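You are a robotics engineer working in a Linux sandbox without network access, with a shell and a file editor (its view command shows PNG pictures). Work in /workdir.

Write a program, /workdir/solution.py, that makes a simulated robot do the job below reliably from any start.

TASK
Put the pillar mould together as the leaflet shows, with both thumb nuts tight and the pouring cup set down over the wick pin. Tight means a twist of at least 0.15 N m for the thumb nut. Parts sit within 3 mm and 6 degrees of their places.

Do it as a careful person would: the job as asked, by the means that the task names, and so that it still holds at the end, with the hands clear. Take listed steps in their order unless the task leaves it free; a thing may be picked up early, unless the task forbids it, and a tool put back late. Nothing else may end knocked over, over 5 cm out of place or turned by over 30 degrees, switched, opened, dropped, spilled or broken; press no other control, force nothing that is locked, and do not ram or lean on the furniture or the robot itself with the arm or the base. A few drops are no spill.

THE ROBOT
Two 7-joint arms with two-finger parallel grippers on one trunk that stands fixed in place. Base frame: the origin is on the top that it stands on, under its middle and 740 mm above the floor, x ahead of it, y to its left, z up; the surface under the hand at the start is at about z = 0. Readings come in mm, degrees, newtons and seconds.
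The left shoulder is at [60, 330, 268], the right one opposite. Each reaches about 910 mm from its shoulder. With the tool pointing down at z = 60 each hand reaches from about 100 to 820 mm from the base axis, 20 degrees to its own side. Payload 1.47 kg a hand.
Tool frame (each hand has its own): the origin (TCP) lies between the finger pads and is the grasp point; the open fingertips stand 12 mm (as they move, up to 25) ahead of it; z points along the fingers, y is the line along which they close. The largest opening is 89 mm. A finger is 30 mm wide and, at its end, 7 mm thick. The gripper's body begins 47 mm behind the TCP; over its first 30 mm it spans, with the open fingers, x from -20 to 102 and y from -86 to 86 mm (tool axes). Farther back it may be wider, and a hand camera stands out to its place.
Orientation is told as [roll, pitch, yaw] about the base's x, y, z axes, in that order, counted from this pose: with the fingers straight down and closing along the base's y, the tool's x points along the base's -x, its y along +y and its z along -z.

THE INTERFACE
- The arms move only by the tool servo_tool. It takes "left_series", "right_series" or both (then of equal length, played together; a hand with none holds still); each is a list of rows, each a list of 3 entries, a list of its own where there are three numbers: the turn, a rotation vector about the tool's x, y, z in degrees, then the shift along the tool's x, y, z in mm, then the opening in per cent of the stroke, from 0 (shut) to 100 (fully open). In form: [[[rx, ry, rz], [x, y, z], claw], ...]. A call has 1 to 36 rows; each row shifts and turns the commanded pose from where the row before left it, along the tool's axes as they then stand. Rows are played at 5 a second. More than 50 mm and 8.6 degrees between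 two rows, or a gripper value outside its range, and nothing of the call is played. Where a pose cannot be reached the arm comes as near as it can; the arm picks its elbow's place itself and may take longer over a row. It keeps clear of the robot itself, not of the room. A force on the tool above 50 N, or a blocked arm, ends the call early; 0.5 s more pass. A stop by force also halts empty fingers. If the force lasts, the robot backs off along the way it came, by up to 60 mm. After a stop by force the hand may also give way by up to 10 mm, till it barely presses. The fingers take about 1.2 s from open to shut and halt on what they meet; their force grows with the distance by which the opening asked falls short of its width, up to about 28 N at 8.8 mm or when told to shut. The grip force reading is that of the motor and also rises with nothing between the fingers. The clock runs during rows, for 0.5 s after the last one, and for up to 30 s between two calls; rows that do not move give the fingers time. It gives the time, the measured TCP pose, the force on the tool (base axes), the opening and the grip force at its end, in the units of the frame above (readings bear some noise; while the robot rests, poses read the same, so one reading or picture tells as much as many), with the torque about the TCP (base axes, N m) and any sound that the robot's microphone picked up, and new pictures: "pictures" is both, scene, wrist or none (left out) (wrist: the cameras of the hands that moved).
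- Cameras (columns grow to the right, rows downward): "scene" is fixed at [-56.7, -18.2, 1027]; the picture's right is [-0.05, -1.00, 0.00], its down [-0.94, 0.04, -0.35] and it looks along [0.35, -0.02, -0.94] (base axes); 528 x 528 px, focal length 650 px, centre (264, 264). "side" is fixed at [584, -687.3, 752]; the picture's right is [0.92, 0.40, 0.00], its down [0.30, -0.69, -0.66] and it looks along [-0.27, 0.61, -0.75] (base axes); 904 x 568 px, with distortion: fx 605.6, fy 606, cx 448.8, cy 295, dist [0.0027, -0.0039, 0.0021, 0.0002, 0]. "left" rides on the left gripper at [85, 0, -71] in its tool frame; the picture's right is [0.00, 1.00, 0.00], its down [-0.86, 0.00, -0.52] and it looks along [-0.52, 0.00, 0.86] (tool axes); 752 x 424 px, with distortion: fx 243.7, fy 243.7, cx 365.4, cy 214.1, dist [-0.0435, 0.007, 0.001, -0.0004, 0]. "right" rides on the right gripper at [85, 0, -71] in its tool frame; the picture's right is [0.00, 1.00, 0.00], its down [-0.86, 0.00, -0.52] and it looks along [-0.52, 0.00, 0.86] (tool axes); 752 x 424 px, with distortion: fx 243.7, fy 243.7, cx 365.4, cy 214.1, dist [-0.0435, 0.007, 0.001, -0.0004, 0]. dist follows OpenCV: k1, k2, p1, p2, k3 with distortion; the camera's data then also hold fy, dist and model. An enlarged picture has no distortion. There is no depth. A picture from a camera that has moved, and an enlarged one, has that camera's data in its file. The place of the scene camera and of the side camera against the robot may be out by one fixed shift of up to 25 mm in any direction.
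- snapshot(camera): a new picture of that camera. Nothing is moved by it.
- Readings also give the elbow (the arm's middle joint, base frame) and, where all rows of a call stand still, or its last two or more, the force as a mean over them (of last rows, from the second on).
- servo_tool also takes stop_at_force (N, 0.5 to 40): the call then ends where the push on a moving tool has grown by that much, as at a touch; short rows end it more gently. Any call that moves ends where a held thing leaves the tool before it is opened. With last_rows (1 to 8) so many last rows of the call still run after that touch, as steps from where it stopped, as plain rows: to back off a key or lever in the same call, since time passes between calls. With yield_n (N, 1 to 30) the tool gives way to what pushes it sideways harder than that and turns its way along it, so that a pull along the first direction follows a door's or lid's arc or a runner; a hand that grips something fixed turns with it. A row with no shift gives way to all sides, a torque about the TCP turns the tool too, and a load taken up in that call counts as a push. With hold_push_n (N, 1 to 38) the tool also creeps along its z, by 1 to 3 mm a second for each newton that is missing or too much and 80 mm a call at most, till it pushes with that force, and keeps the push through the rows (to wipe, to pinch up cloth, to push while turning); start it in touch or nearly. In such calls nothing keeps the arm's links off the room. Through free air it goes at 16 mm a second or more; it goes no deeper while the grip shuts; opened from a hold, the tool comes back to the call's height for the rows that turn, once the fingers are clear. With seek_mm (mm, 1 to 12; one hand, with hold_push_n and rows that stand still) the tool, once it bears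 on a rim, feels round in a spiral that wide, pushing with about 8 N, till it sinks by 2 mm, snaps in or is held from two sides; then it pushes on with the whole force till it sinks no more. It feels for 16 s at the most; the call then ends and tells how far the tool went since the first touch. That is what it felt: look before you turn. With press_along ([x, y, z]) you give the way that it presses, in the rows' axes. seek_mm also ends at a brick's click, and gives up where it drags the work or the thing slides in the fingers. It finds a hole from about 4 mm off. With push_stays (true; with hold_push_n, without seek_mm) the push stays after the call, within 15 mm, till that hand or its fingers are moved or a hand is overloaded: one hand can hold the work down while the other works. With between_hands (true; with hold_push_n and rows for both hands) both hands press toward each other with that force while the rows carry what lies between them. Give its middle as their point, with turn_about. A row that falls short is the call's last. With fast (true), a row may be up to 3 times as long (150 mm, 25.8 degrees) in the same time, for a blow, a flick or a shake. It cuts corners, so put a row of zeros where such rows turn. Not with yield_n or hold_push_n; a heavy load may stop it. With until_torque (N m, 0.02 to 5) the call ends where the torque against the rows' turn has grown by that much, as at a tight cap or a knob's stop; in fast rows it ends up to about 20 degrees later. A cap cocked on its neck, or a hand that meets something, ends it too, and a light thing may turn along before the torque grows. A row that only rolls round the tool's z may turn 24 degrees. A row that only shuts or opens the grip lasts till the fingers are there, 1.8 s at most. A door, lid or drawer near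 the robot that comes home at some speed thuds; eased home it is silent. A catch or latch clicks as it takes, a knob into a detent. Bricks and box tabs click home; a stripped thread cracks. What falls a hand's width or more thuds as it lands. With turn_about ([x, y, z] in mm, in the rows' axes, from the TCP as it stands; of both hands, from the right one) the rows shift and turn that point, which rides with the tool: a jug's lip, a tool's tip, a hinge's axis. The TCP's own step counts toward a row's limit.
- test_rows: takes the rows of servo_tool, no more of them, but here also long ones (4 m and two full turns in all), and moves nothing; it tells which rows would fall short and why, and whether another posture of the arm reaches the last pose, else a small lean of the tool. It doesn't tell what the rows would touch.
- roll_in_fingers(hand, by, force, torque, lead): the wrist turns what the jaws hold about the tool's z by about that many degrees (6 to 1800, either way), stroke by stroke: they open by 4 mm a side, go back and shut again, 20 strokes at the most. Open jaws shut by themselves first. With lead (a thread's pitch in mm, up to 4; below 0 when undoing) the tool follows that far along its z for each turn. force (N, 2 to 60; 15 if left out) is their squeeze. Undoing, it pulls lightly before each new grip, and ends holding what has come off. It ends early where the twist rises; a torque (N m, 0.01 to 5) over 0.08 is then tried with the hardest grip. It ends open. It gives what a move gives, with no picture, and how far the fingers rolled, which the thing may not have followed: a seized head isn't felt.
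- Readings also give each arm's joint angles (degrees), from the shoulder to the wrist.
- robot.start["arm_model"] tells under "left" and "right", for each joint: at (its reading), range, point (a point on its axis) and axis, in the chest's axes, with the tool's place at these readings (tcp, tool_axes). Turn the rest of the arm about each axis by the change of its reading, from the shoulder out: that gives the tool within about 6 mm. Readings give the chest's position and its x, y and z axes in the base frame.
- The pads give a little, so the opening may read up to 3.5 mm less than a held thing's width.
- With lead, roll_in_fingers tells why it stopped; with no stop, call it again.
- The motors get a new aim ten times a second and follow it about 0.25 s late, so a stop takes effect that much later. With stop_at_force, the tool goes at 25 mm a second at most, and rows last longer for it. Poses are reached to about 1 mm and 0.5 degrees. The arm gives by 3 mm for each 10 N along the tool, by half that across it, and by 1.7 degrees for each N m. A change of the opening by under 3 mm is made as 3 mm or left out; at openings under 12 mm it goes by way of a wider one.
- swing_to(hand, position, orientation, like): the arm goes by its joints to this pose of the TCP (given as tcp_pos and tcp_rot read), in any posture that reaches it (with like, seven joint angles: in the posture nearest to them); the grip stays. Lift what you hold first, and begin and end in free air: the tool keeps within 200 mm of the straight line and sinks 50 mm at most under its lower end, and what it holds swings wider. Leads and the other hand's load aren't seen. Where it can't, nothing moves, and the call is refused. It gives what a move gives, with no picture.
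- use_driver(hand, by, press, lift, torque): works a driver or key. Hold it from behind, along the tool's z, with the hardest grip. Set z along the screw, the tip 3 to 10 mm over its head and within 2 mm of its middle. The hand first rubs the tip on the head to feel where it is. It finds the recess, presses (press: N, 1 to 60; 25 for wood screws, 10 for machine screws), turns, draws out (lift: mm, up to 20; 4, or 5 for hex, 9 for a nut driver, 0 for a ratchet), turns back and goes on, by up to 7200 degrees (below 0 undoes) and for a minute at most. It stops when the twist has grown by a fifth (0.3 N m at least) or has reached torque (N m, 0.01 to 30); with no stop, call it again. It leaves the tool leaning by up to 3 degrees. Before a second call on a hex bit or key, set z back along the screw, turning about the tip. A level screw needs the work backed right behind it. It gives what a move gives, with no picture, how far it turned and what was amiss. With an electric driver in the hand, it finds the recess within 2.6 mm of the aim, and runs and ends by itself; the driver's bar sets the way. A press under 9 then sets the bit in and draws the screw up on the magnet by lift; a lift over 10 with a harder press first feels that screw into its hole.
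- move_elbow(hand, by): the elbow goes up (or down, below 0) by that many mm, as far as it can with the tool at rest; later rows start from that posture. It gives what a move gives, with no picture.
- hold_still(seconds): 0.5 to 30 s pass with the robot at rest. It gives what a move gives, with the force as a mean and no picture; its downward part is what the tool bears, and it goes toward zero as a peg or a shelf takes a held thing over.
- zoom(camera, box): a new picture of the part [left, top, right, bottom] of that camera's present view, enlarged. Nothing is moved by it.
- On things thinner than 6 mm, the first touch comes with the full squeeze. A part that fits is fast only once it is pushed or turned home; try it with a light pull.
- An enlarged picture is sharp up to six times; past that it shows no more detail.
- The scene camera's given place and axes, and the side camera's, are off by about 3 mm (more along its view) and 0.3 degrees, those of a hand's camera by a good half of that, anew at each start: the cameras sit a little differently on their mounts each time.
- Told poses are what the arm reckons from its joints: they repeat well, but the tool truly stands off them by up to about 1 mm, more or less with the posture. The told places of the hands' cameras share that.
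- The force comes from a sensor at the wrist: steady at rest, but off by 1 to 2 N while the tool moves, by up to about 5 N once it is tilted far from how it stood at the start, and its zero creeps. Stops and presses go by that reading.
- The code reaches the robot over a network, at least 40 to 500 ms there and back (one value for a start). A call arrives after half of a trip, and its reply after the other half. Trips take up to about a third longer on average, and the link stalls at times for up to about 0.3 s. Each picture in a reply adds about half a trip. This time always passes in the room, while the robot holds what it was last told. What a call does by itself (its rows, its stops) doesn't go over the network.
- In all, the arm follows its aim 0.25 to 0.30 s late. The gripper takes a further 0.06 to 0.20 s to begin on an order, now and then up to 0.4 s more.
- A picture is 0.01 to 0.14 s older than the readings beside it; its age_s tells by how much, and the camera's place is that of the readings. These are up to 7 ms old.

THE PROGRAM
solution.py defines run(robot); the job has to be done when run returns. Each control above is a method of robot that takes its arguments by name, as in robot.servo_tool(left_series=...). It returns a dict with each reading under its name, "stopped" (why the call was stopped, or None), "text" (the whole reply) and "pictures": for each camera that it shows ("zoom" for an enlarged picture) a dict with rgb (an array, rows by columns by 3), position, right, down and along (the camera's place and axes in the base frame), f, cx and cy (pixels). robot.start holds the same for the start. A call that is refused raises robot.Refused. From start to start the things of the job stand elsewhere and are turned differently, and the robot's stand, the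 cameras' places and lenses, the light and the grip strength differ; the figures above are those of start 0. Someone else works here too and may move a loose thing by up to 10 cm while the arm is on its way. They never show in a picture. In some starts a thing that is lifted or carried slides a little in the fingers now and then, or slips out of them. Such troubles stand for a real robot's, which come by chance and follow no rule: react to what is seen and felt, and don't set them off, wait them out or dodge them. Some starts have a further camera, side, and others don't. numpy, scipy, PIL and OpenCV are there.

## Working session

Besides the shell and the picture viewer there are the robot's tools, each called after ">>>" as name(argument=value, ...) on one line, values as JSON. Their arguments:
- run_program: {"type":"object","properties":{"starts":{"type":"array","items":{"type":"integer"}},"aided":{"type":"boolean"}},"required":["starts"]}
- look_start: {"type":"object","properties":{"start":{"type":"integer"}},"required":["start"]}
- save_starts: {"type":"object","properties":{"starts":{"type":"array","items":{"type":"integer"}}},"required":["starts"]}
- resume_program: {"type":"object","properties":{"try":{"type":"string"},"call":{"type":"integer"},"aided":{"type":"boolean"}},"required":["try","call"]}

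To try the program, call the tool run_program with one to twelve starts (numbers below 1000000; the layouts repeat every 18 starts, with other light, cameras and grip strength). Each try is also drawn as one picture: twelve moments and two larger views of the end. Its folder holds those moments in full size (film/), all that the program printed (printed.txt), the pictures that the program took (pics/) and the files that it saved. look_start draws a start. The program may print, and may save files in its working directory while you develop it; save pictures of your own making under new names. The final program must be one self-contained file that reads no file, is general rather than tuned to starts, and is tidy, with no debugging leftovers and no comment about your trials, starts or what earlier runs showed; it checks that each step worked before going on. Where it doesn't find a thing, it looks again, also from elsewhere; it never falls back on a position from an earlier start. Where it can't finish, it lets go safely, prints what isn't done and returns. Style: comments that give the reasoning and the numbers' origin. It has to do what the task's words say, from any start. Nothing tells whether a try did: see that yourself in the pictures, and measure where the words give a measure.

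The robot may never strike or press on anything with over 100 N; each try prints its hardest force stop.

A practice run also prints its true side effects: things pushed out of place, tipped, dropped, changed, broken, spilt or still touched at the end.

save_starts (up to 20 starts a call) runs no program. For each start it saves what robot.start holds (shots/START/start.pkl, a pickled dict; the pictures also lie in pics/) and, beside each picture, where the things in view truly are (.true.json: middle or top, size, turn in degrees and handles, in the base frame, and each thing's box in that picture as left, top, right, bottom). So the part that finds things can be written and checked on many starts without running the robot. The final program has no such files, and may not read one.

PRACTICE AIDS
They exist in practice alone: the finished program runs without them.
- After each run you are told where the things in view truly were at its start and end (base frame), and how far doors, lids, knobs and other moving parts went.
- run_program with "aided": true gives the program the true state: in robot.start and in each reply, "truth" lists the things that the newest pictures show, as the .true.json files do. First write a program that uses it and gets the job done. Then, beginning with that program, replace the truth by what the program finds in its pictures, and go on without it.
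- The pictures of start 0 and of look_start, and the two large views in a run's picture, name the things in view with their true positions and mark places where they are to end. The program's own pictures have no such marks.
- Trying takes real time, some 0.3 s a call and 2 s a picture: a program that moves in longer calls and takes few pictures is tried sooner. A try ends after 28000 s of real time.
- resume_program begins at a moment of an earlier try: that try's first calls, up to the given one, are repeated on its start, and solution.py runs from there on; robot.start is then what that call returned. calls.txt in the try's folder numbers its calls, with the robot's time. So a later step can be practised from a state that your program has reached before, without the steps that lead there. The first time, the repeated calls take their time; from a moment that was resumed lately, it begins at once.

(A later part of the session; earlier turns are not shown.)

View /workdir/runs/062_start214/film.png

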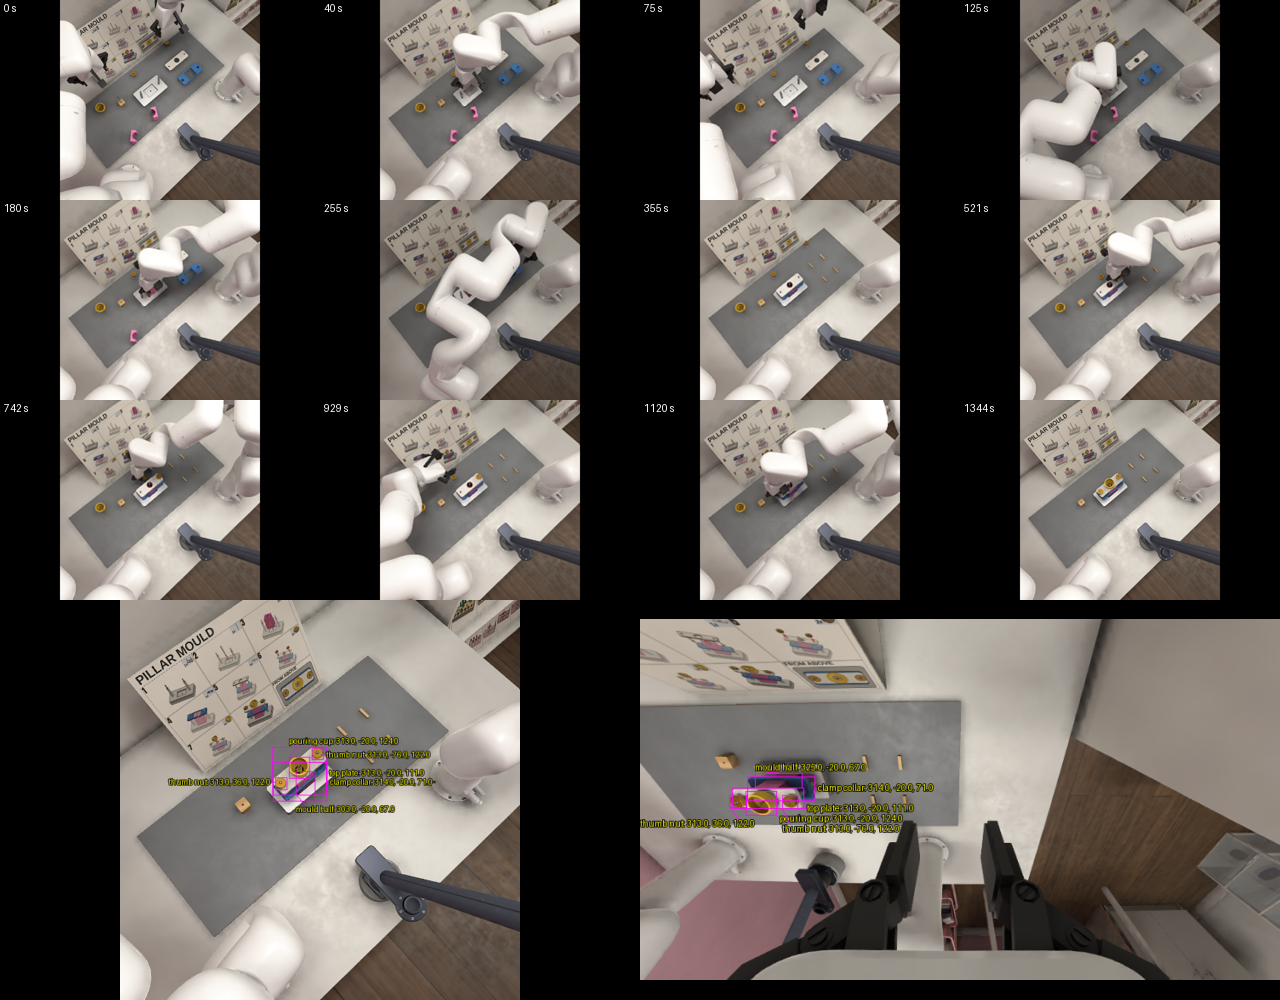

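```bash
cd /workdir && cat src/10_head.py src/40_motion.py
```

```text
"""Put the pillar mould together as its leaflet shows.

Order: wick pin, two mould halves, clamp collar, top plate, two thumb nuts, pouring cup.
Each part is found with the hand cameras by fitting its outline to enlarged pictures,
picked up, measured again in the fingers, lowered into place under a force guard and
looked at once more. Whatever goes amiss raises a Setback, after which the bench is looked
over anew and the step is tried again. Lengths are in mm, angles in degrees, forces in N.

From the bottom up: poses, the kit's shapes, vision, arms and hands, grasps and planning,
long moves, finding things, and the job itself.
"""
import collections
import contextlib
import functools
import itertools
import math
import re

import cv2
import numpy as np
from scipy.spatial import cKDTree
from scipy.spatial.transform import Rotation


class Setback(Exception):
    """A step went wrong in a way that a new look and a new attempt may mend."""


class OutOfReach(Setback):
    """An arm cannot take a pose that it was thought to reach."""


class GiveUp(Exception):
    """The job cannot be finished."""


# ----------------------------------------------------------------------------------------
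# Poses: 4 x 4 matrices
# ----------------------------------------------------------------------------------------

X, Y, Z = np.eye(3)


def shift(*offset):
    pose = np.eye(4)
    pose[:3, 3] = np.hstack(offset)
    return pose


def turn(axis, angle=1.0):
    """The rotation by the rotation vector axis * angle."""
    pose = np.eye(4)
    pose[:3, :3] = cv2.Rodrigues(np.multiply(axis, math.radians(angle)))[0]
    return pose


def around(step):
    return [turn(Z, angle) for angle in range(0, 360, step)]


def inverse(pose):
    return np.linalg.inv(pose)


def apply(pose, points):
    return np.asarray(points, float) @ pose[:3, :3].T + pose[:3, 3]


def place(pose):
    return pose[:3, 3].copy()


def rotation_vector(pose):
    return Rotation.from_matrix(pose[:3, :3]).as_rotvec(degrees=True)


def heading(direction):
    return math.degrees(math.atan2(direction[1], direction[0]))


def angle_between(a, b):
    return math.degrees(math.atan2(np.linalg.norm(np.cross(a, b)), np.dot(a, b)))


def unit(vectors):
    return vectors / (np.linalg.norm(vectors, axis=-1, keepdims=True) + 1e-12)


def wrap(angle):
    return (angle + 180) % 360 - 180


def at_height(pose, z):
    return shift(0, 0, z - pose[2, 3]) @ pose


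def least_turn(a, b):
    """The smallest rotation that takes direction a to direction b."""
    return turn(unit(np.cross(a, b)), angle_between(a, b))


def from_axes(position, x, y, z):
    pose = shift(position)
    pose[:3, :3] = Rotation.from_matrix(np.column_stack([x, y, z])).as_matrix()
    return pose


def alike(a, b, distance, angle):
    """Whether two poses lie within that distance and angle of each other."""
    return (math.dist(place(a), place(b)) < distance
            and np.linalg.norm(rotation_vector(inverse(a) @ b)) < angle)


def about(point, rotation):
    return shift(point) @ rotation @ shift(-np.asarray(point))


FINGERS_DOWN = np.diag([-1.0, 1.0, -1.0, 1.0])


def pointing_down(position, yaw):
    return shift(position) @ turn(Z, yaw) @ FINGERS_DOWN


# ----------------------------------------------------------------------------------------
# Arms and hands
# ----------------------------------------------------------------------------------------

class Arm:
    """An arm's kinematics, from the model that the robot gives of it."""

    # A wall may stand 200 mm beside a shoulder (y = 330); the elbow's housing is 115 mm thick.
    ELBOW_SPREAD = 400.0
    JOINT_MARGIN = 8.0

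    def __init__(self, model, chest):
        self.at, self.range = np.array(model["at"]), np.array(model["range"])
        self.points = apply(chest, model["point"])
        self.axes = unit(np.array(model["axis"]) @ chest[:3, :3].T)
        self.tool = chest @ from_axes(model["tcp"], *model["tool_axes"])
        self.shoulder = self.points[0]

    def forward(self, joints):
        """The tool's pose, and a point on each joint's axis and that axis."""
        pose, points, axes = np.eye(4), [], []
        for point, axis, angle in zip(self.points, self.axes, joints - self.at):
            points.append(pose[:3, :3] @ point + pose[:3, 3])
            axes.append(pose[:3, :3] @ axis)
            step = turn(axis, angle)
            step[:3, 3] = point - step[:3, :3] @ point
            pose = pose @ step
        return pose @ self.tool, np.array(points), np.array(axes)

    def solve(self, tool, seed, fixed=()):
        """The joints that reach the pose with the least change from seed, as rows do; or None."""
        joints, lever = np.array(seed, float), 300.0  # mm that count as much as one radian
        for _ in range(25):
            pose, points, axes = self.forward(joints)
            twist = cv2.Rodrigues(tool[:3, :3] @ pose[:3, :3].T)[0].ravel()
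            error = np.r_[place(tool) - place(pose), lever * twist]
            if np.linalg.norm(error) < 0.5:
                return joints
            jacobian = np.r_[np.cross(axes, place(pose) - points).T, lever * axes.T]
            jacobian[:, list(fixed)] = 0
            step = np.degrees(jacobian.T @ np.linalg.solve(jacobian @ jacobian.T + 100 * np.eye(6),
                                                           error))
            joints += step * min(1, 30 / abs(step).max())
        return None

    def follow(self, joints, goal):
        """The joints after a straight move to goal; None if the arm may not go that way."""
        for tool in straight(self.forward(joints)[0], goal, 40, 15):
            joints = self.solve(tool, joints)
            if joints is None or not self.allows(joints):
                return None
        return joints

    def slack(self, joints):
        """Degrees left to the nearest joint's end."""
        return np.minimum(joints - self.range[:, 0], self.range[:, 1] - joints).min()

    def allows(self, joints):
        spheres = self.spheres(joints)
        # The forearm's corner is 30 mm slimmer than the elbow.
        spread = max(abs(spheres[3, 1]), abs(spheres[4, 1]) - 30)
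        # A wrist that is turned over would have to swing wide to get anywhere else, and an
        # upper arm that lies back level folds the gripper into the shoulder.
        return (self.slack(joints) > self.JOINT_MARGIN and spread < self.ELBOW_SPREAD
                and abs(joints[4]) < 115 and joints[1] > -85)

    def spheres(self, joints):
        """The links as rows of (x, y, z, radius): shoulder to elbow (3), corner (4) to flange."""
        tool, points, axes = self.forward(joints)
        corner = points[4] + axes[4] * ((points[3] - points[4]) @ axes[4])
        centres = np.vstack([np.linspace(points[0], points[3], 4),
                             np.linspace(corner, points[4], 5),
                             apply(tool, [(0, 0, -320), (0, 0, -250), (0, 0, -180)])])
        # Radii from pictures of the arm. The first two include the margin that the robot
        # keeps between one arm and the other.
        return np.c_[centres, [132, 115, 85, 100, 75, 60, 60, 70, 75, 62, 62, 55]]

    def postures(self, tool):
        """Postures for a pose: with the elbow straight up first, then swung to the sides."""
        flange = apply(tool, (0, 0, -260)) - self.shoulder
        if np.linalg.norm(flange) > 720:  # upper arm 298, forearm 351, wrist 76
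            return
        bearing = heading(flange) * np.sign(self.axes[0, 2])
        upright = tool[2, 2] < -0.95
        for swivel in (0, 15, -15, 35, -35):
            for wrist in [(0, 60)] if upright else [(0, 60), (80, 60), (-80, 60), (0, -40)]:
                joints = self.solve(tool, [bearing, -10, swivel, 120, *wrist, 0], fixed=[2])
                if joints is not None:
                    joints[[0, 4, 6]] = wrap(joints[[0, 4, 6]])
                    if self.allows(joints):
                        yield joints


def straight(start, goal, step, angle):
    """Poses along the straight line to goal, at most step mm and angle degrees apart."""
    way, twist = place(goal) - place(start), rotation_vector(inverse(start) @ goal)
    count = max(1, math.ceil(max(np.linalg.norm(way) / step, np.linalg.norm(twist) / angle)))
    return [shift(way * k / count) @ start @ turn(twist, k / count) for k in range(1, count + 1)]


class Hand:
    """One arm with its gripper and camera: its newest readings and its simple moves."""

    def __init__(self, robot, name):
        start = robot.start
        self.robot, self.name, self.side = robot, name, 1 if name == "left" else -1
        self.arm = Arm(start["arm_model"][name],
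                       from_axes(start["chest position"], *start["chest axes"]))
        self.load = None       # what it holds: a Load
        self.lost_at = None    # where it was when it last lost a load
        self.read(start)
        self.aim = self.pose   # the commanded pose, from which rows count
        self.claw = 100.0
        self.shunned = []      # poses at which it has failed
        self.camera = Camera(name)
        self.lens = View(start["pictures"][name], self.camera)
        self.mount = inverse(self.pose) @ self.lens.told

    def own(self, x, y, z, yaw):
        """A pose with the fingers down, given for the left hand and mirrored for the right."""
        return pointing_down((x, y * self.side, z), yaw * self.side)

    def read(self, reply):
        def reading(key):
            return np.array(reply[f"{self.name}_{key}"], float)

        roll, pitch, yaw = reading("tcp_rot")
        self.pose = (shift(reading("tcp_pos")) @ turn(Z, yaw) @ turn(Y, pitch) @ turn(X, roll)
                     @ FINGERS_DOWN)
        self.joints, self.width = reading("joint angles"), float(reading("width"))
        self.force = reading("ft_force")
        self.stopped, self.rested = reply["stopped"], False
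        # Empty fingers shut further; even on the thin pin they have 4 mm to go.
        if self.load and (self.width < self.load.width - 2.5 or self.told_of_loss()):
            load, self.load, self.aim = self.load, None, self.pose
            self.lost_at = place(self.pose)
            # Left to themselves, the fingers might shut on a stud or the wick pin.
            self.set_opening(load.grasp.width + PLAY)
            raise Setback(f"the {load.shape.name} has slipped out of the fingers")
        return reply

    def told_of_loss(self):
        """The robot's own word of a loss may come a call after the fingers have shown it."""
        return "left the tool" in str(self.stopped)

    def series(self, poses):
        steps = [inverse(a) @ b for a, b in zip([self.aim, *poses], poses)]
        rows = [[rotation_vector(step).tolist(), place(step).tolist(), self.claw] for step in steps]
        return {f"{self.name}_series": rows}

    def play(self, poses, **options):
        """Go through the poses; False if the touch that was asked for ended the move early."""
        for first in range(0, len(poses), 36):  # the most rows in a call
            batch = poses[first:first + 36]
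            reply = self.read(self.robot.servo_tool(**self.series(batch), **options))
            fell_short = "out of reach" in reply["text"]
            self.aim = self.pose if self.stopped or fell_short else batch[-1]
            if fell_short:
                self.shunned.append(poses[-1])
                raise OutOfReach(f"the {self.name} arm fell short of a pose")
            if self.told_of_loss():
                return self.play(straight(self.aim, poses[-1], 5, 3), **options)
            if self.stopped and "as much as was asked" in self.stopped:
                return False
            if self.stopped:
                raise Setback(f"the {self.name} hand was stopped: {self.stopped}")
        return True

    def shuns(self, tool):
        """Whether the hand has failed at about that pose, or straight above or below it."""
        return any(alike(tool, at_height(pose, tool[2, 3]), 15, 15) for pose in self.shunned)

    def reaches(self, goal):
        """Ask the robot whether a straight move to goal is open to this arm."""
        reply = self.robot.test_rows(**self.series(straight(self.aim, goal, 35, 7)))
        return "every row is in reach" in reply["text"]

    def move(self, goal):
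        """A straight move through free air, in rows well within the 50 mm and 8.6 degrees."""
        for _ in range(3):
            self.play(straight(self.aim, goal, 35, 7))
            if alike(self.pose, goal, 2.2, 1.3):  # what friction in the joints may leave
                return
            self.aim = self.pose  # a push or a roll has moved the commanded pose

    def feel(self, goal, force, step=5.0):
        """A straight, slow move that ends at a touch; True if it got all the way.

        The force reading wavers by 1 to 2 N in motion, so 2 to 4 N is the lightest sure touch.
        """
        return self.play(straight(self.aim, goal, step, 3), stop_at_force=force)

    def home_in(self, goal, point, force):
        """Come down the last few mm to goal so that point (tool frame) is right over its place.

        Friction leaves the joints up to 1 mm short, so each step adds what the one before
        left undone. Returns that correction, for going on downward; None after a touch.
        """
        bias, target = np.eye(4), apply(goal, point)
        for height in (6, 4, 2, 0):
            if not self.feel(bias @ shift(0, 0, height) @ goal, force):
                return None
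            miss = 0.8 * (target - apply(self.pose, point))
            twist = 0.8 * rotation_vector(goal @ inverse(self.pose))[2]
            bias = shift(*miss[:2], 0) @ about(target, turn(Z, twist)) @ bias
        return bias

    def swing(self, goal, joints):
        """Go to the posture by the joints; False if the robot finds no way there."""
        yaw, pitch, roll = Rotation.from_matrix((goal @ FINGERS_DOWN)[:3, :3]).as_euler("ZYX", True)
        try:
            self.read(self.robot.swing_to(hand=self.name, position=place(goal).tolist(),
                                          orientation=[roll, pitch, yaw], like=joints.tolist()))
        except self.robot.Refused:
            return False
        self.aim = self.pose if self.stopped else goal
        if self.told_of_loss():
            return self.swing(goal, joints)
        if self.stopped:
            raise Setback(f"the {self.name} arm was stopped: {self.stopped}")
        return True

    def set_opening(self, width):
        self.claw = min(100.0, 100 * width / STROKE)
        self.play([self.aim])

    def roll(self, by, torque):
        """Screw down what stands between the fingers; True once it takes that torque."""
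        self.read(self.robot.roll_in_fingers(hand=self.name, by=by, torque=torque,
                                             lead=THREAD_PITCH))
        self.aim, self.claw = self.pose, 100 * self.width / STROKE
        slipping = re.search(r"strokes slip, at about ([\d.]+)", str(self.stopped))
        return ("rose to the torque" in str(self.stopped)
                or bool(slipping) and float(slipping[1]) > 0.85 * torque)

    def rest(self, seconds=0.5):
        """The arm creeps on by some tenths of a millimetre after a call; wait that out."""
        if not self.rested:
            self.read(self.robot.hold_still(seconds=seconds))
            self.rested = True

    def view(self, picture):
        """Pictures and TCP readings disagree by about 1 mm; rows go by the readings."""
        tool = told_pose(picture) @ inverse(self.mount)  # its axes have more digits
        tool[:3, 3] = place(self.pose)
        return View({**picture, "position": place(tool @ self.mount)}, self.camera, tool,
                    self.width, self.lens.gain)

    def look_around(self):
        self.rest()
        return self.view(self.robot.snapshot(camera=self.name)["pictures"][self.name])

    def faces(self, point):
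        """Whether the point is well within the camera's view."""
        self.lens.told = self.pose @ self.mount
        return self.lens.in_frame(self.lens.project(point), 30)

    def look_at(self, points, margin):
        """An enlarged picture of the points, with margin mm around them."""
        self.rest()
        self.lens.told = self.pose @ self.mount
        return self.view(enlarge(self.robot, self.lens, points, margin))
```

```bash
cd /workdir && cat src/50_bench.py
```

```text
# ----------------------------------------------------------------------------------------
# Grasps
# ----------------------------------------------------------------------------------------

MOST_LEAN = 65.0  # of the fingers, from straight down, when they take or leave a part
PLAY = 10.0       # how much wider than a part the fingers open: the studs leave no more room


class Grasp:
    """A way to hold a shape. pose is the tool's in the part's frame; tip is where the shut
    fingers end. Of two grasps that both work, the one with less cost is taken."""

    def __init__(self, tip, closing, approach, width, cost=0.0):
        self.pose = from_axes(tip - tip_reach(width) * approach,
                              np.cross(closing, approach), closing, approach)
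        self.tip, self.width, self.cost = tip, width, cost


class Load:
    """A part that the tool has just shut on. pose is the part's in the tool's frame."""

    def __init__(self, part, grasp, tool, width):
        self.shape, self.grasp, self.width, self.origin = part.shape, grasp, width, part.pose
        # The pads centre and square the part; along their faces it stays as it was met.
        error = inverse(part.pose @ grasp.pose) @ tool
        self.pose = inverse(grasp.pose @ shift(place(error) * (1, 0, 1))
                            @ turn(Y, rotation_vector(error)[1]))

    def at(self, tool):
        return Part(self.shape, tool @ self.pose)

    def squash(self):
        """The halves are rubber: in the grip they narrow to the fingers' opening."""
        narrowing = np.diag([1, self.width / self.grasp.width if self.shape is HALF else 1, 1, 1])
        return self.grasp.pose @ narrowing @ inverse(self.grasp.pose)


def grasps_from_above(shape):
    """The grasps with which an upright part can be put into the mould."""
    if shape is HALF:
        # By the narrow end, set back so that the 30 mm pads miss the other half.
        return [Grasp((0, 17, 58), s * X, -Z, 50) for s in (1, -1)]
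    if not shape.is_round:
        # A thin part is held the more safely, the farther the fingertips reach below it. The
        # collar is taken off its middle, since the palm comes down as far as the wick pin's top.
        return [Grasp((x, 0, z), s * Y, -Z, 2 * shape.high[1], cost)
                for x in ((31, -31) if shape is COLLAR else (0,)) for s in (1, -1)
                for z, cost in ((-4, 0), (1, 3), (3.5, 8))]
    height, width = {NUT: (2.5, 25.4), CUP: (16, 46), PIN: (PIN_LENGTH - 34, 4)}[shape]
    return [Grasp((0, 0, height), spin[:3, 1], -Z, width) for spin in around(30)]


def holds(part):
    """Where the pads may close on a part: the point, the closing direction, the width and
    how far the fingertips may go past the point, the firmest hold first."""
    shape = part.shape
    if shape is HALF:
        return [(*hold, (16, 9, 4, -1)) for hold in [((0, 11, 62), X, 50), ((0, 11, 20), X, 56),
                                                     ((17, 11, 60), Y, 22), ((-17, 11, 60), Y, 22)]]
    if not shape.is_round:  # by its long sides, or by its faces if it stands on edge
        side = shape.high[1]
        # The collar also with one finger in its window.
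        walls = [hold for s in (1, -1) if shape is COLLAR for hold in [
            ((0, 25.3 * s, 4), Y, 5.4, (3, 0.5)), ((46.8 * s, 0, 4), X, 42.4, (3, 0.5))]]
        return walls + [hold for x in (0, 30, -30, 55, -55) for hold in [
            ((x, 0, 4), Y, 2 * side, (3, 0.5)),
            ((x, side - 8, 4), Z, 8, (8,)), ((x, 8 - side, 4), Z, 8, (8,))]]
    level = unit(np.cross(part.pose[2, :3], Z)) if 5 < part.tilt < 175 else X
    if shape is PIN:
        return [((0, 0, z), level, 4, (15, 6, 0)) for z in (107, 120, 90, 70, 35)]
    height, width, depths = {NUT: (9.5, 25.4, (7, 4, 1.5)), CUP: (22, 46, (14, 8, 3))}[shape]
    return [((0, 0, height), spin[:3, :3] @ level, width, depths) for spin in around(15)[:12]] + [
        (shape.middle, Z, shape.high[2], depths)]


def grasps_from_any_side(part):
    """Grasps for standing a part up or fetching it out of a tight place."""
    grasps = []
    for point, closing, width, depths in holds(part):
        slant = abs(part.pose[2, :3] @ closing)
        for angle, s in itertools.product(range(0, 360, 15), (1, -1)):
            approach = turn(closing, angle)[:3, :3] @ (X if abs(closing[2]) > 0.5 else Z)
            lean = angle_between(part.pose[:3, :3] @ approach, -Z)
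            tips = [point + depth * approach for depth in depths]
            if part.shape in (NUT, CUP):
                # With their corners the pads get down to a low rim, and in beside a wall.
                tips += [tips[-1] + way * np.cross(closing, approach) for way in (11.5, -11.5)]
            grasps += [Grasp(tip, s * closing, approach, width,
                             cost=min(rank, len(depths)) + slant + (lean / 40) ** 2)
                       for rank, tip in enumerate(tips) if lean < MOST_LEAN]
    skin = part.shape.skin[::3]
    return [grasp for grasp in grasps if gripper_gap(grasp.pose, grasp.width + 2, skin) > 0]


def pushes(part, ahead, floor):
    """Ways for shut fingers to stand just behind a part, above floor, so as to push it ahead.

    Those come first that meet it low down and in the middle, where it turns and tips least.
    """
    skin, aside, to_part = part.skin, np.cross(Z, ahead), inverse(part.pose)
    skin = skin[np.argsort(skin @ ahead)]
    cells = np.round((skin - part.middle) @ np.c_[ahead / 40, aside / 10, Z / 12])
    hindmost = skin[np.unique(cells.astype(int), axis=0, return_index=True)[1]]
    spots = sorted(hindmost, key=lambda spot: abs((spot - part.middle) @ aside) + spot[2] / 2)
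    for spot, lean, (yaw, half_depth) in itertools.product(
            spots, (0 * Z, 25 * aside, -25 * aside, 25 * ahead, -25 * ahead),
            ((0, 15), (180, 15), (90, 10), (270, 10))):
        tool = (shift(spot - (half_depth + 5) * ahead) @ turn(lean)
                @ pointing_down(tip_reach(0) * Z, heading(ahead) + yaw))
        tool = shift(0, 0, max(spot[2] - 6, floor + 1.2) - lowest_point(tool)) @ tool
        if (gripper_gap(shift(ahead * 10 + 2 * Z) @ tool, 0, skin) == 0
                and all(gripper_gap(shift(0, 0, z) @ tool, 0, skin) > 2.5 for z in (0, 20, 50))):
            tool = to_part @ tool
            yield Grasp(apply(tool, tip_reach(0) * Z), tool[:3, 1], tool[:3, 2], 0.0)


# ----------------------------------------------------------------------------------------
# What stands on the bench, and how the arms keep clear of it
# ----------------------------------------------------------------------------------------

TRAVEL_HEIGHT = 168.0  # the wick pin ends at 140, and a swing sags a little
LEAFLET_FOOT = 183.0   # it leans back from at least this far behind the base's middle,
LEAFLET_SLOPE = 0.555  # by so much for each mm of its height
BEST_REACH = (380, 0)  # where both hands get at a part from all sides
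SHOVE = 55.0           # makes room for a finger, and for the palm beside the mould


def box_corners(boxes):
    return np.array([corner for box in boxes for corner in itertools.product(*box.T)])


def lowest_point(tool, width=0.0):
    return apply(tool, box_corners(gripper_boxes(width)))[:, 2].min()


def headroom(tool, held):
    """How far the hand and the part that it holds, if any, are above the travelling height."""
    return min(lowest_point(tool), held.corners[:, 2].min() if held else math.inf) - TRAVEL_HEIGHT


def raised(tool, held=None):
    """The pose above tool in which hand and part pass over everything on the board."""
    return shift(0, 0, max(0, -headroom(tool, held))) @ tool


def gripper_gap(tool, width, cloud):
    """The distance from the gripper to the nearest of the points, up to 25 mm."""
    boxes = gripper_boxes(width)
    local = apply(inverse(tool), cloud)
    local = local[np.all((local > boxes[:, 0].min(0) - 25) & (local < boxes[:, 1].max(0) + 25), 1)]
    outside = np.maximum(boxes[:, 0] - local[:, None], local[:, None] - boxes[:, 1]).clip(0)
    return math.sqrt(np.square(outside).sum(2).min(initial=25 ** 2))


def post(xy, radius, low, high):
    return np.vstack([ring(radius, z)[::4, :3] + (*xy, 0) for z in np.arange(low, high, 10)])


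class Bench:
    """The mould base with what stands around it, the loose parts and the fitted ones.

    The base's frame has x along the board and y away from the robot. site is that frame as
    it was at first, with the base in the middle of the board and the leaflet behind it.
    """

    def __init__(self, hands):
        self.base = self.site = None
        self.props = []   # the pin's stand and the bars under the flat parts
        self.loose = []
        self.fitted = {}  # step: its seat, in the base's frame
        # The robot refuses to bring a gripper nearer than 85 mm to the axis of its own
        # column, or to that of the other column and the shoulder on it.
        self.columns = {hand: np.vstack([post(hand.arm.shoulder[:2], 85, 0, 200),
                                         post(hand.other.arm.shoulder[:2], 87, 0, 340)])
                        for hand in hands}
        # The scene camera's pole stands on the origin, with a foot and a bracket.
        self.pole = np.vstack([post((0, 0), 55, 0, 60), post((40, 0), 35, 55, 110),
                               post((-10, 0), 35, 60, 700)])

    def set_base(self, base):
        self.base = Part(BASE, base.pose @ turn(Z, 0 if base.pose[0, 1] > 0 else 180))
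        if self.site is None:
            self.site = self.base.pose

    def local(self, points):
        """How far points lie from the site: along the board, and across it."""
        offsets = np.asarray(points)[..., :2] - self.site[:2, 3]
        return offsets @ self.site[:2, 0], offsets @ self.site[:2, 1]

    def beyond_rim(self, points):
        """How far points lie outside the board, which is 800 by 320."""
        along, across = self.local(points)
        return np.maximum(abs(along) - 400, abs(across - 10) - 160)

    def on_rim(self, xy):
        """Whether xy lies on the board's rim, or on the strip between it and the leaflet."""
        along, across = self.local(xy)
        return abs(self.beyond_rim(xy)) < 5 or across > 170 and abs(along) < 280

    def support(self, points):
        """The height of the top under points."""
        return BOARD_TOP * (self.beyond_rim(points) < 0)

    def bedded(self, part):
        """The pose of a part. A lying pin's height is less sure in pictures than the top's."""
        support = self.support(part.middle)
        if part.shape is PIN and abs(part.tilt - 90) < 3 and part.middle[2] < support + 5.5:
            return resting(PIN, levelled(part).pose, part.middle, support).pose
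        return part.pose

    def before_walls(self, points):
        """How far points lie from the walls and the shelf, as pictures of the room place them."""
        if self.site is None:
            return np.full(len(points), math.inf)
        along, across = self.local(points)
        return np.minimum(650 - abs(along), 390 - across)

    def may_hold_a_part(self, xy):
        """Leaves out the leaflet, the walls and the floor, which bear the parts' colours too."""
        along, across = self.local(xy)
        return xy[0] > 20 and abs(along) < 600 and across < (200 if abs(along) < 230 else 350)

    def before_leaflet(self, points):
        """How far points lie in front of the leaflet."""
        along, across = self.local(points)
        return np.maximum(abs(along) - 225, LEAFLET_FOOT + LEAFLET_SLOPE * points[..., 2] - across)

    def buries(self, points, without=None):
        """Which points lie under the top, behind the leaflet or inside a known part."""
        buried = (self.before_leaflet(points) < -15) | (points[..., 2] < self.support(points) - 3)
        for part in self.parts(without):
            near = np.all(abs(points - part.middle) < part.shape.radius, axis=-1)
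            buried[near] |= part.shape.contains(apply(inverse(part.pose), points[near]))
        return buried

    def bears(self, part):
        """Whether the part rests on something, neither afloat nor sunk into the top."""
        others = np.vstack([other.skin for other in self.parts(without=part)])
        lowest = min(part.skin, key=lambda point: point[2])
        return lowest[2] > self.support(lowest) - 5 and (
            lowest[2] < BOARD_TOP + 5 or cKDTree(others).query(part.skin)[0].min() < 5)

    def on_mould(self, part):
        return (abs(apply(inverse(self.base.pose), part.skin)[:, :2]) < BASE.high[:2]).all(1).any()

    def in_mould(self, step):
        return Part(step.shape, self.base.pose @ self.fitted[step])

    def parts(self, without=None):
        """Everything on the bench but one part or one step's part."""
        if self.base is None:
            return []
        fitted = [self.in_mould(step) for step in self.fitted if step is not without]
        return [part for part in (self.base, *self.props, *self.loose, *fitted)
                if part is not without]

    def leaflet(self):
        """Points on the leaflet, which is 420 wide and may stand 40 to either side."""
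        return apply(self.site, [(x, LEAFLET_FOOT + LEAFLET_SLOPE * z, z - BOARD_TOP)
                                 for x in range(-250, 251, 10) for z in np.linspace(0, 265, 25)])

    def cloud(self, without=None):
        """Points on everything that a gripper must not meet."""
        if self.base is None:
            return self.pole
        return np.vstack([self.pole, self.leaflet(), *(part.skin for part in self.parts(without))])

    def floor_gap(self, tool, width):
        corners = apply(tool, box_corners(gripper_boxes(width)))
        return (corners[:, 2] - self.support(corners)).min()

    def free_spots(self, part):
        """Places on the board with room around them to set the part down, the roomiest first."""
        grid = itertools.product(range(-345, 346, 30), range(-100, 121, 20), [0])
        spots = apply(self.site, list(grid))[:, :2]
        room = cKDTree(self.cloud(without=part)[:, :2]).query(spots)[0]
        merit = (np.minimum(room, part.shape.radius + 70)
                 - 0.1 * np.linalg.norm(spots - BEST_REACH, axis=1))
        chosen = []
        for index in np.argsort(-merit):
            if room[index] > 45 and all(math.dist(spots[index], spot) > 90 for spot in chosen):
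                chosen.append(spots[index])
        return chosen[:6]


class Planner:
    """Judges poses and postures against the bench as it is now."""

    def __init__(self, bench, without=None):
        self.bench, self.cloud = bench, bench.cloud(without)
        self.tree = cKDTree(self.cloud)
        self.known = {}

    def links_clear(self, hand, joints, other_joints):
        spheres = hand.arm.spheres(joints)[2:]
        others = hand.other.arm.spheres(other_joints)
        gaps = np.linalg.norm(spheres[:, None, :3] - others[:, :3], axis=2) - others[:, 3]
        centres, radii = spheres[:, :3], spheres[:, 3]
        room = np.minimum.reduce([gaps.min(1), self.tree.query(centres)[0],
                                  centres[:, 2] - BOARD_TOP, self.bench.before_walls(centres)])
        return np.all(room > radii)

    def way_down(self, hand, top, tool, other_joints):
        """A posture at top from which the arm can come straight to tool, and the one there."""
        corners = apply(tool, box_corners(gripper_boxes(STROKE)))
        # The cameras do not show what is behind the robot, so no gripper goes there.
        if (corners[:, 0].min() < -20 or self.bench.before_walls(corners).min() < 15
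                or any(gripper_gap(pose, STROKE, self.bench.columns[hand]) == 0
                       for pose in straight(top, tool, 50, 90) + [top])):
            return None, None
        for joints in hand.arm.postures(top):
            low = hand.arm.follow(joints, tool)
            if low is not None and all(self.links_clear(hand, q, other_joints)
                                       for q in (joints, low)):
                return joints, low
        return None, None

    def swing_clear(self, hand, start, end):
        """Whether hand and load stay in free air while the joints go evenly from start to end."""
        for joints in np.linspace(start, end, 12)[1:]:
            tool = hand.arm.forward(joints)[0]
            if not (abs(hand.arm.spheres(joints)[3, 1]) < Arm.ELBOW_SPREAD + 10
                    and headroom(tool, hand.load and hand.load.at(tool)) > -22
                    and gripper_gap(tool, hand.width, self.cloud) > 5
                    and self.links_clear(hand, joints, hand.other.joints)):
                return False
        return True

    def room(self, tool, width):
        """The least gap around the gripper while it shuts on that width."""
        openings = (width, width + PLAY)
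        if min(self.bench.floor_gap(tool, opening) for opening in openings) < 0.3:
            return 0.0
        return min(gripper_gap(tool, opening, self.cloud) for opening in openings)

    def has_room(self, part):
        """Whether a part that is set down there lies on the board and well clear of things."""
        skin = part.skin[::25]
        return (self.bench.beyond_rim(skin).max() < 0
                and self.tree.query(skin, distance_upper_bound=15)[0].min() > 15)

    def cost(self, hand, part, grasp):
        """How awkward it is to take or leave the part where it is, with that grasp.

        A gap of 12 mm round the fingers, a joint 25 degrees from its end, and 200 mm off the
        arm's easiest reach each count 1; a wrist bent backward counts 3, since the robot will not
        swing a load through the straight wrist. A gap within the arm's 1 mm of error rules it out.
        """
        tool = part.pose @ grasp.pose
        key = (hand.name, grasp.width, *np.round(tool[:3].ravel(), 2))
            self.known[key] = math.inf
            gap = self.room(tool, grasp.width) if angle_between(tool[:3, 2], -Z) < MOST_LEAN else 0
            if gap > 1.2 and not hand.shuns(tool):
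                top, low = self.way_down(hand, raised(tool, part), tool, hand.other.parked)
                if top is not None:
                    slack = min(hand.arm.slack(top), hand.arm.slack(low))
                    radius = np.linalg.norm((place(tool) - hand.arm.shoulder)[:2])
                    self.known[key] = (12 / gap + 25 / slack + ((radius - 400) / 200) ** 2
                                       + 3 * (top[5] < 0))

    def fitting(self, hands, part, seats):
        """The best (cost, hand, grasp, seat) that takes the part straight to one of the seats."""
        best = (math.inf, None, None, None)
        if part.tilt < 25:
            grasps = grasps_from_above(part.shape)
        else:  # the pin cannot stand by itself, so it is turned upright on the way
            grasps = grasps_from_any_side(part) if part.shape is PIN else []
        # The fingers pass the halves by only 1 mm with the plate, but the studs guide it by then.
        guided = shift(0, 0, 15 * (part.shape is PLATE))
        for hand, grasp in itertools.product(hands, grasps):
            taking = grasp.cost + self.cost(hand, part, grasp)
            for seat in seats if taking < best[0] else []:
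                seated = Part(part.shape, guided @ self.bench.base.pose @ seat)
                cost = taking + self.cost(hand, seated, grasp)
                if cost < best[0]:
                    best = (cost, hand, grasp, seat)
        return best

    def propping(self, hands, pin, seats):
        """A (hand, grasp, pin as it is let go) that lays it across the base's pocket, or None.

        On the board only upright fingers get at the pin, and to set it in they would have to go
        level among the studs. Where its end stands out over the base, it can be taken at a slant.
        """
        attitude = turn(X, pin.tilt - 90) @ turn(Z, 90 - heading(pin.axis)) @ pin.pose
        across = resting(PIN, attitude, (0, 22), BASE_TOP).pose  # 40 mm out, its middle borne
        for yaw in (180, 0, 160, 200, 20, -20):  # toward the robot first
            laid = Part(PIN, self.bench.base.pose @ turn(Z, yaw) @ across)
            _, hand, grasp, _ = self.fitting(hands, pin, [turn(Z, yaw) @ across])
            if hand and self.fitting(hands, laid, seats)[1]:
                return hand, grasp, laid
        return None

    def staging(self, hands, part):
        """A (hand, grasp, part as it is let go) that brings it to a free spot, or None.

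        It is set upright if that can be done, else on its side, else on its head, so that
        a hand can go on from there. Failing all that, it is set down as it hangs.
        """
        spots, grasps = self.bench.free_spots(part), grasps_from_any_side(part)
        if part.shape in (COLLAR, PLATE):
            aims = [(0,)]
        elif part.shape is PIN:
            aims = [(90, -90)]
        else:
            aims = [(0,), (90, -90), (180,)][:1 + (part.tilt > 25) + (part.tilt > 135)]
        for tilts in [*aims, None]:
            best = (math.inf, None)
            for (awkwardness, grasp, rest), hand in itertools.product(
                    turnings(part.shape, grasps, tilts), hands):
                if awkwardness + 3 > best[0]:  # taking and leaving cost 3 at the very least
                    break
                taking = awkwardness + self.cost(hand, part, grasp)
                if taking + 1.5 > best[0] or taking == math.inf:
                    continue
                onward = onward_grasps(settled(rest))
                for spot, spin in itertools.product(spots, around(45)):
                    goal = rest.moved(shift(spot, 0) @ spin)
                    if not self.has_room(goal):
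                        continue
                    cost = taking + self.cost(hand, goal, grasp)
                    if cost < best[0] and (tilts is None or any(
                            self.cost(other, settled(goal), way) < 8
                            for way in onward for other in hands)):
                        best = (cost, (hand, grasp, goal))
            if best[1]:
                return best[1]
        return None

    def shoving(self, hands, part):
        """A (hand, push, way) that slides the part out into the open, or None."""
        bench, skin = self.bench, part.skin

        def caught(way):
            return bench.buries(skin + way, without=part).sum()

        def merit(way):
            return (np.minimum(self.tree.query(skin[::10] + way)[0], 70).mean()
                    - 0.1 * math.dist((part.middle + way)[:2], BEST_REACH))

        ways = [SHOVE * (bench.site @ spin)[:3, 0] for spin in around(15)]
        for way in sorted(ways, key=merit, reverse=True):
            if (bench.may_hold_a_part(part.middle + 2 * way)
                    and max(map(caught, np.linspace(0 * way, way, 25))) < caught(0 * way) + 3):
                path = [part.moved(shift(share * way)) for share in (0, 1, 0.5, 0.25, 0.75)]
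                for push, hand in itertools.product(
                        pushes(part, unit(way), bench.support(part.middle)), hands):
                    if all(self.cost(hand, stop, push) < 12 for stop in path):
                        return hand, push, way
        return None


def turnings(shape, grasps, tilts):
    """Ways to set a part down with the grasps, the easiest first.

    It is turned about the line between the pads to one of the tilts, or for None so that the
    fingers point down. Each way is (awkwardness, grasp, the part let go over the origin).
    """
    ways = []
    for grasp in grasps:
        if tilts is None:
            attitudes = [FINGERS_DOWN @ inverse(grasp.pose)]
        elif abs(grasp.pose[2, 1]) > 0.5 and not shape.is_round:
            # Held by its faces, it is let go at a slant, from which it falls flat.
            attitudes = [turn(grasp.pose[:3, 0], slant) for slant in (32, -32, 42, -42)]
        else:
            attitudes = [turn(grasp.pose[:3, 1], tilt) for tilt in tilts]
        for attitude in attitudes:
            lean = angle_between((attitude @ grasp.pose)[:3, 2], -Z)
            if lean < MOST_LEAN:
                rest = resting(shape, attitude, (0, 0), BOARD_TOP)
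                # A fingertip may meet the board first; the part then drops the last bit.
                drop = max(0, BOARD_TOP + 0.5 - min(lowest_point(rest.pose @ grasp.pose, opening)
                                                    for opening in grasp.width + np.r_[0, PLAY]))
                if drop < 3.5:
                    ways.append((grasp.cost + (lean / 40) ** 2 + drop / 2, grasp,
                                 rest.moved(shift(0, 0, drop))))
    return sorted(ways, key=lambda way: way[0])


def settled(part):
    """How a part that is let go on the board comes to lie."""
    return resting(part.shape, levelled(part).pose, part.middle, BOARD_TOP)


def onward_grasps(part):
    """A few grasps that would bring a part on the board nearer to being fitted."""
    if part.tilt < 25:
        grasps = grasps_from_above(part.shape)
    else:
        tilts = (90, -90) if part.tilt > 135 or part.shape is PIN else (0,)
        grasps = [way[1] for way in turnings(part.shape, grasps_from_any_side(part), tilts)]
    return [grasp for grasp in grasps
            if lowest_point(part.pose @ grasp.pose, grasp.width) > BOARD_TOP + 0.3][:4]
```

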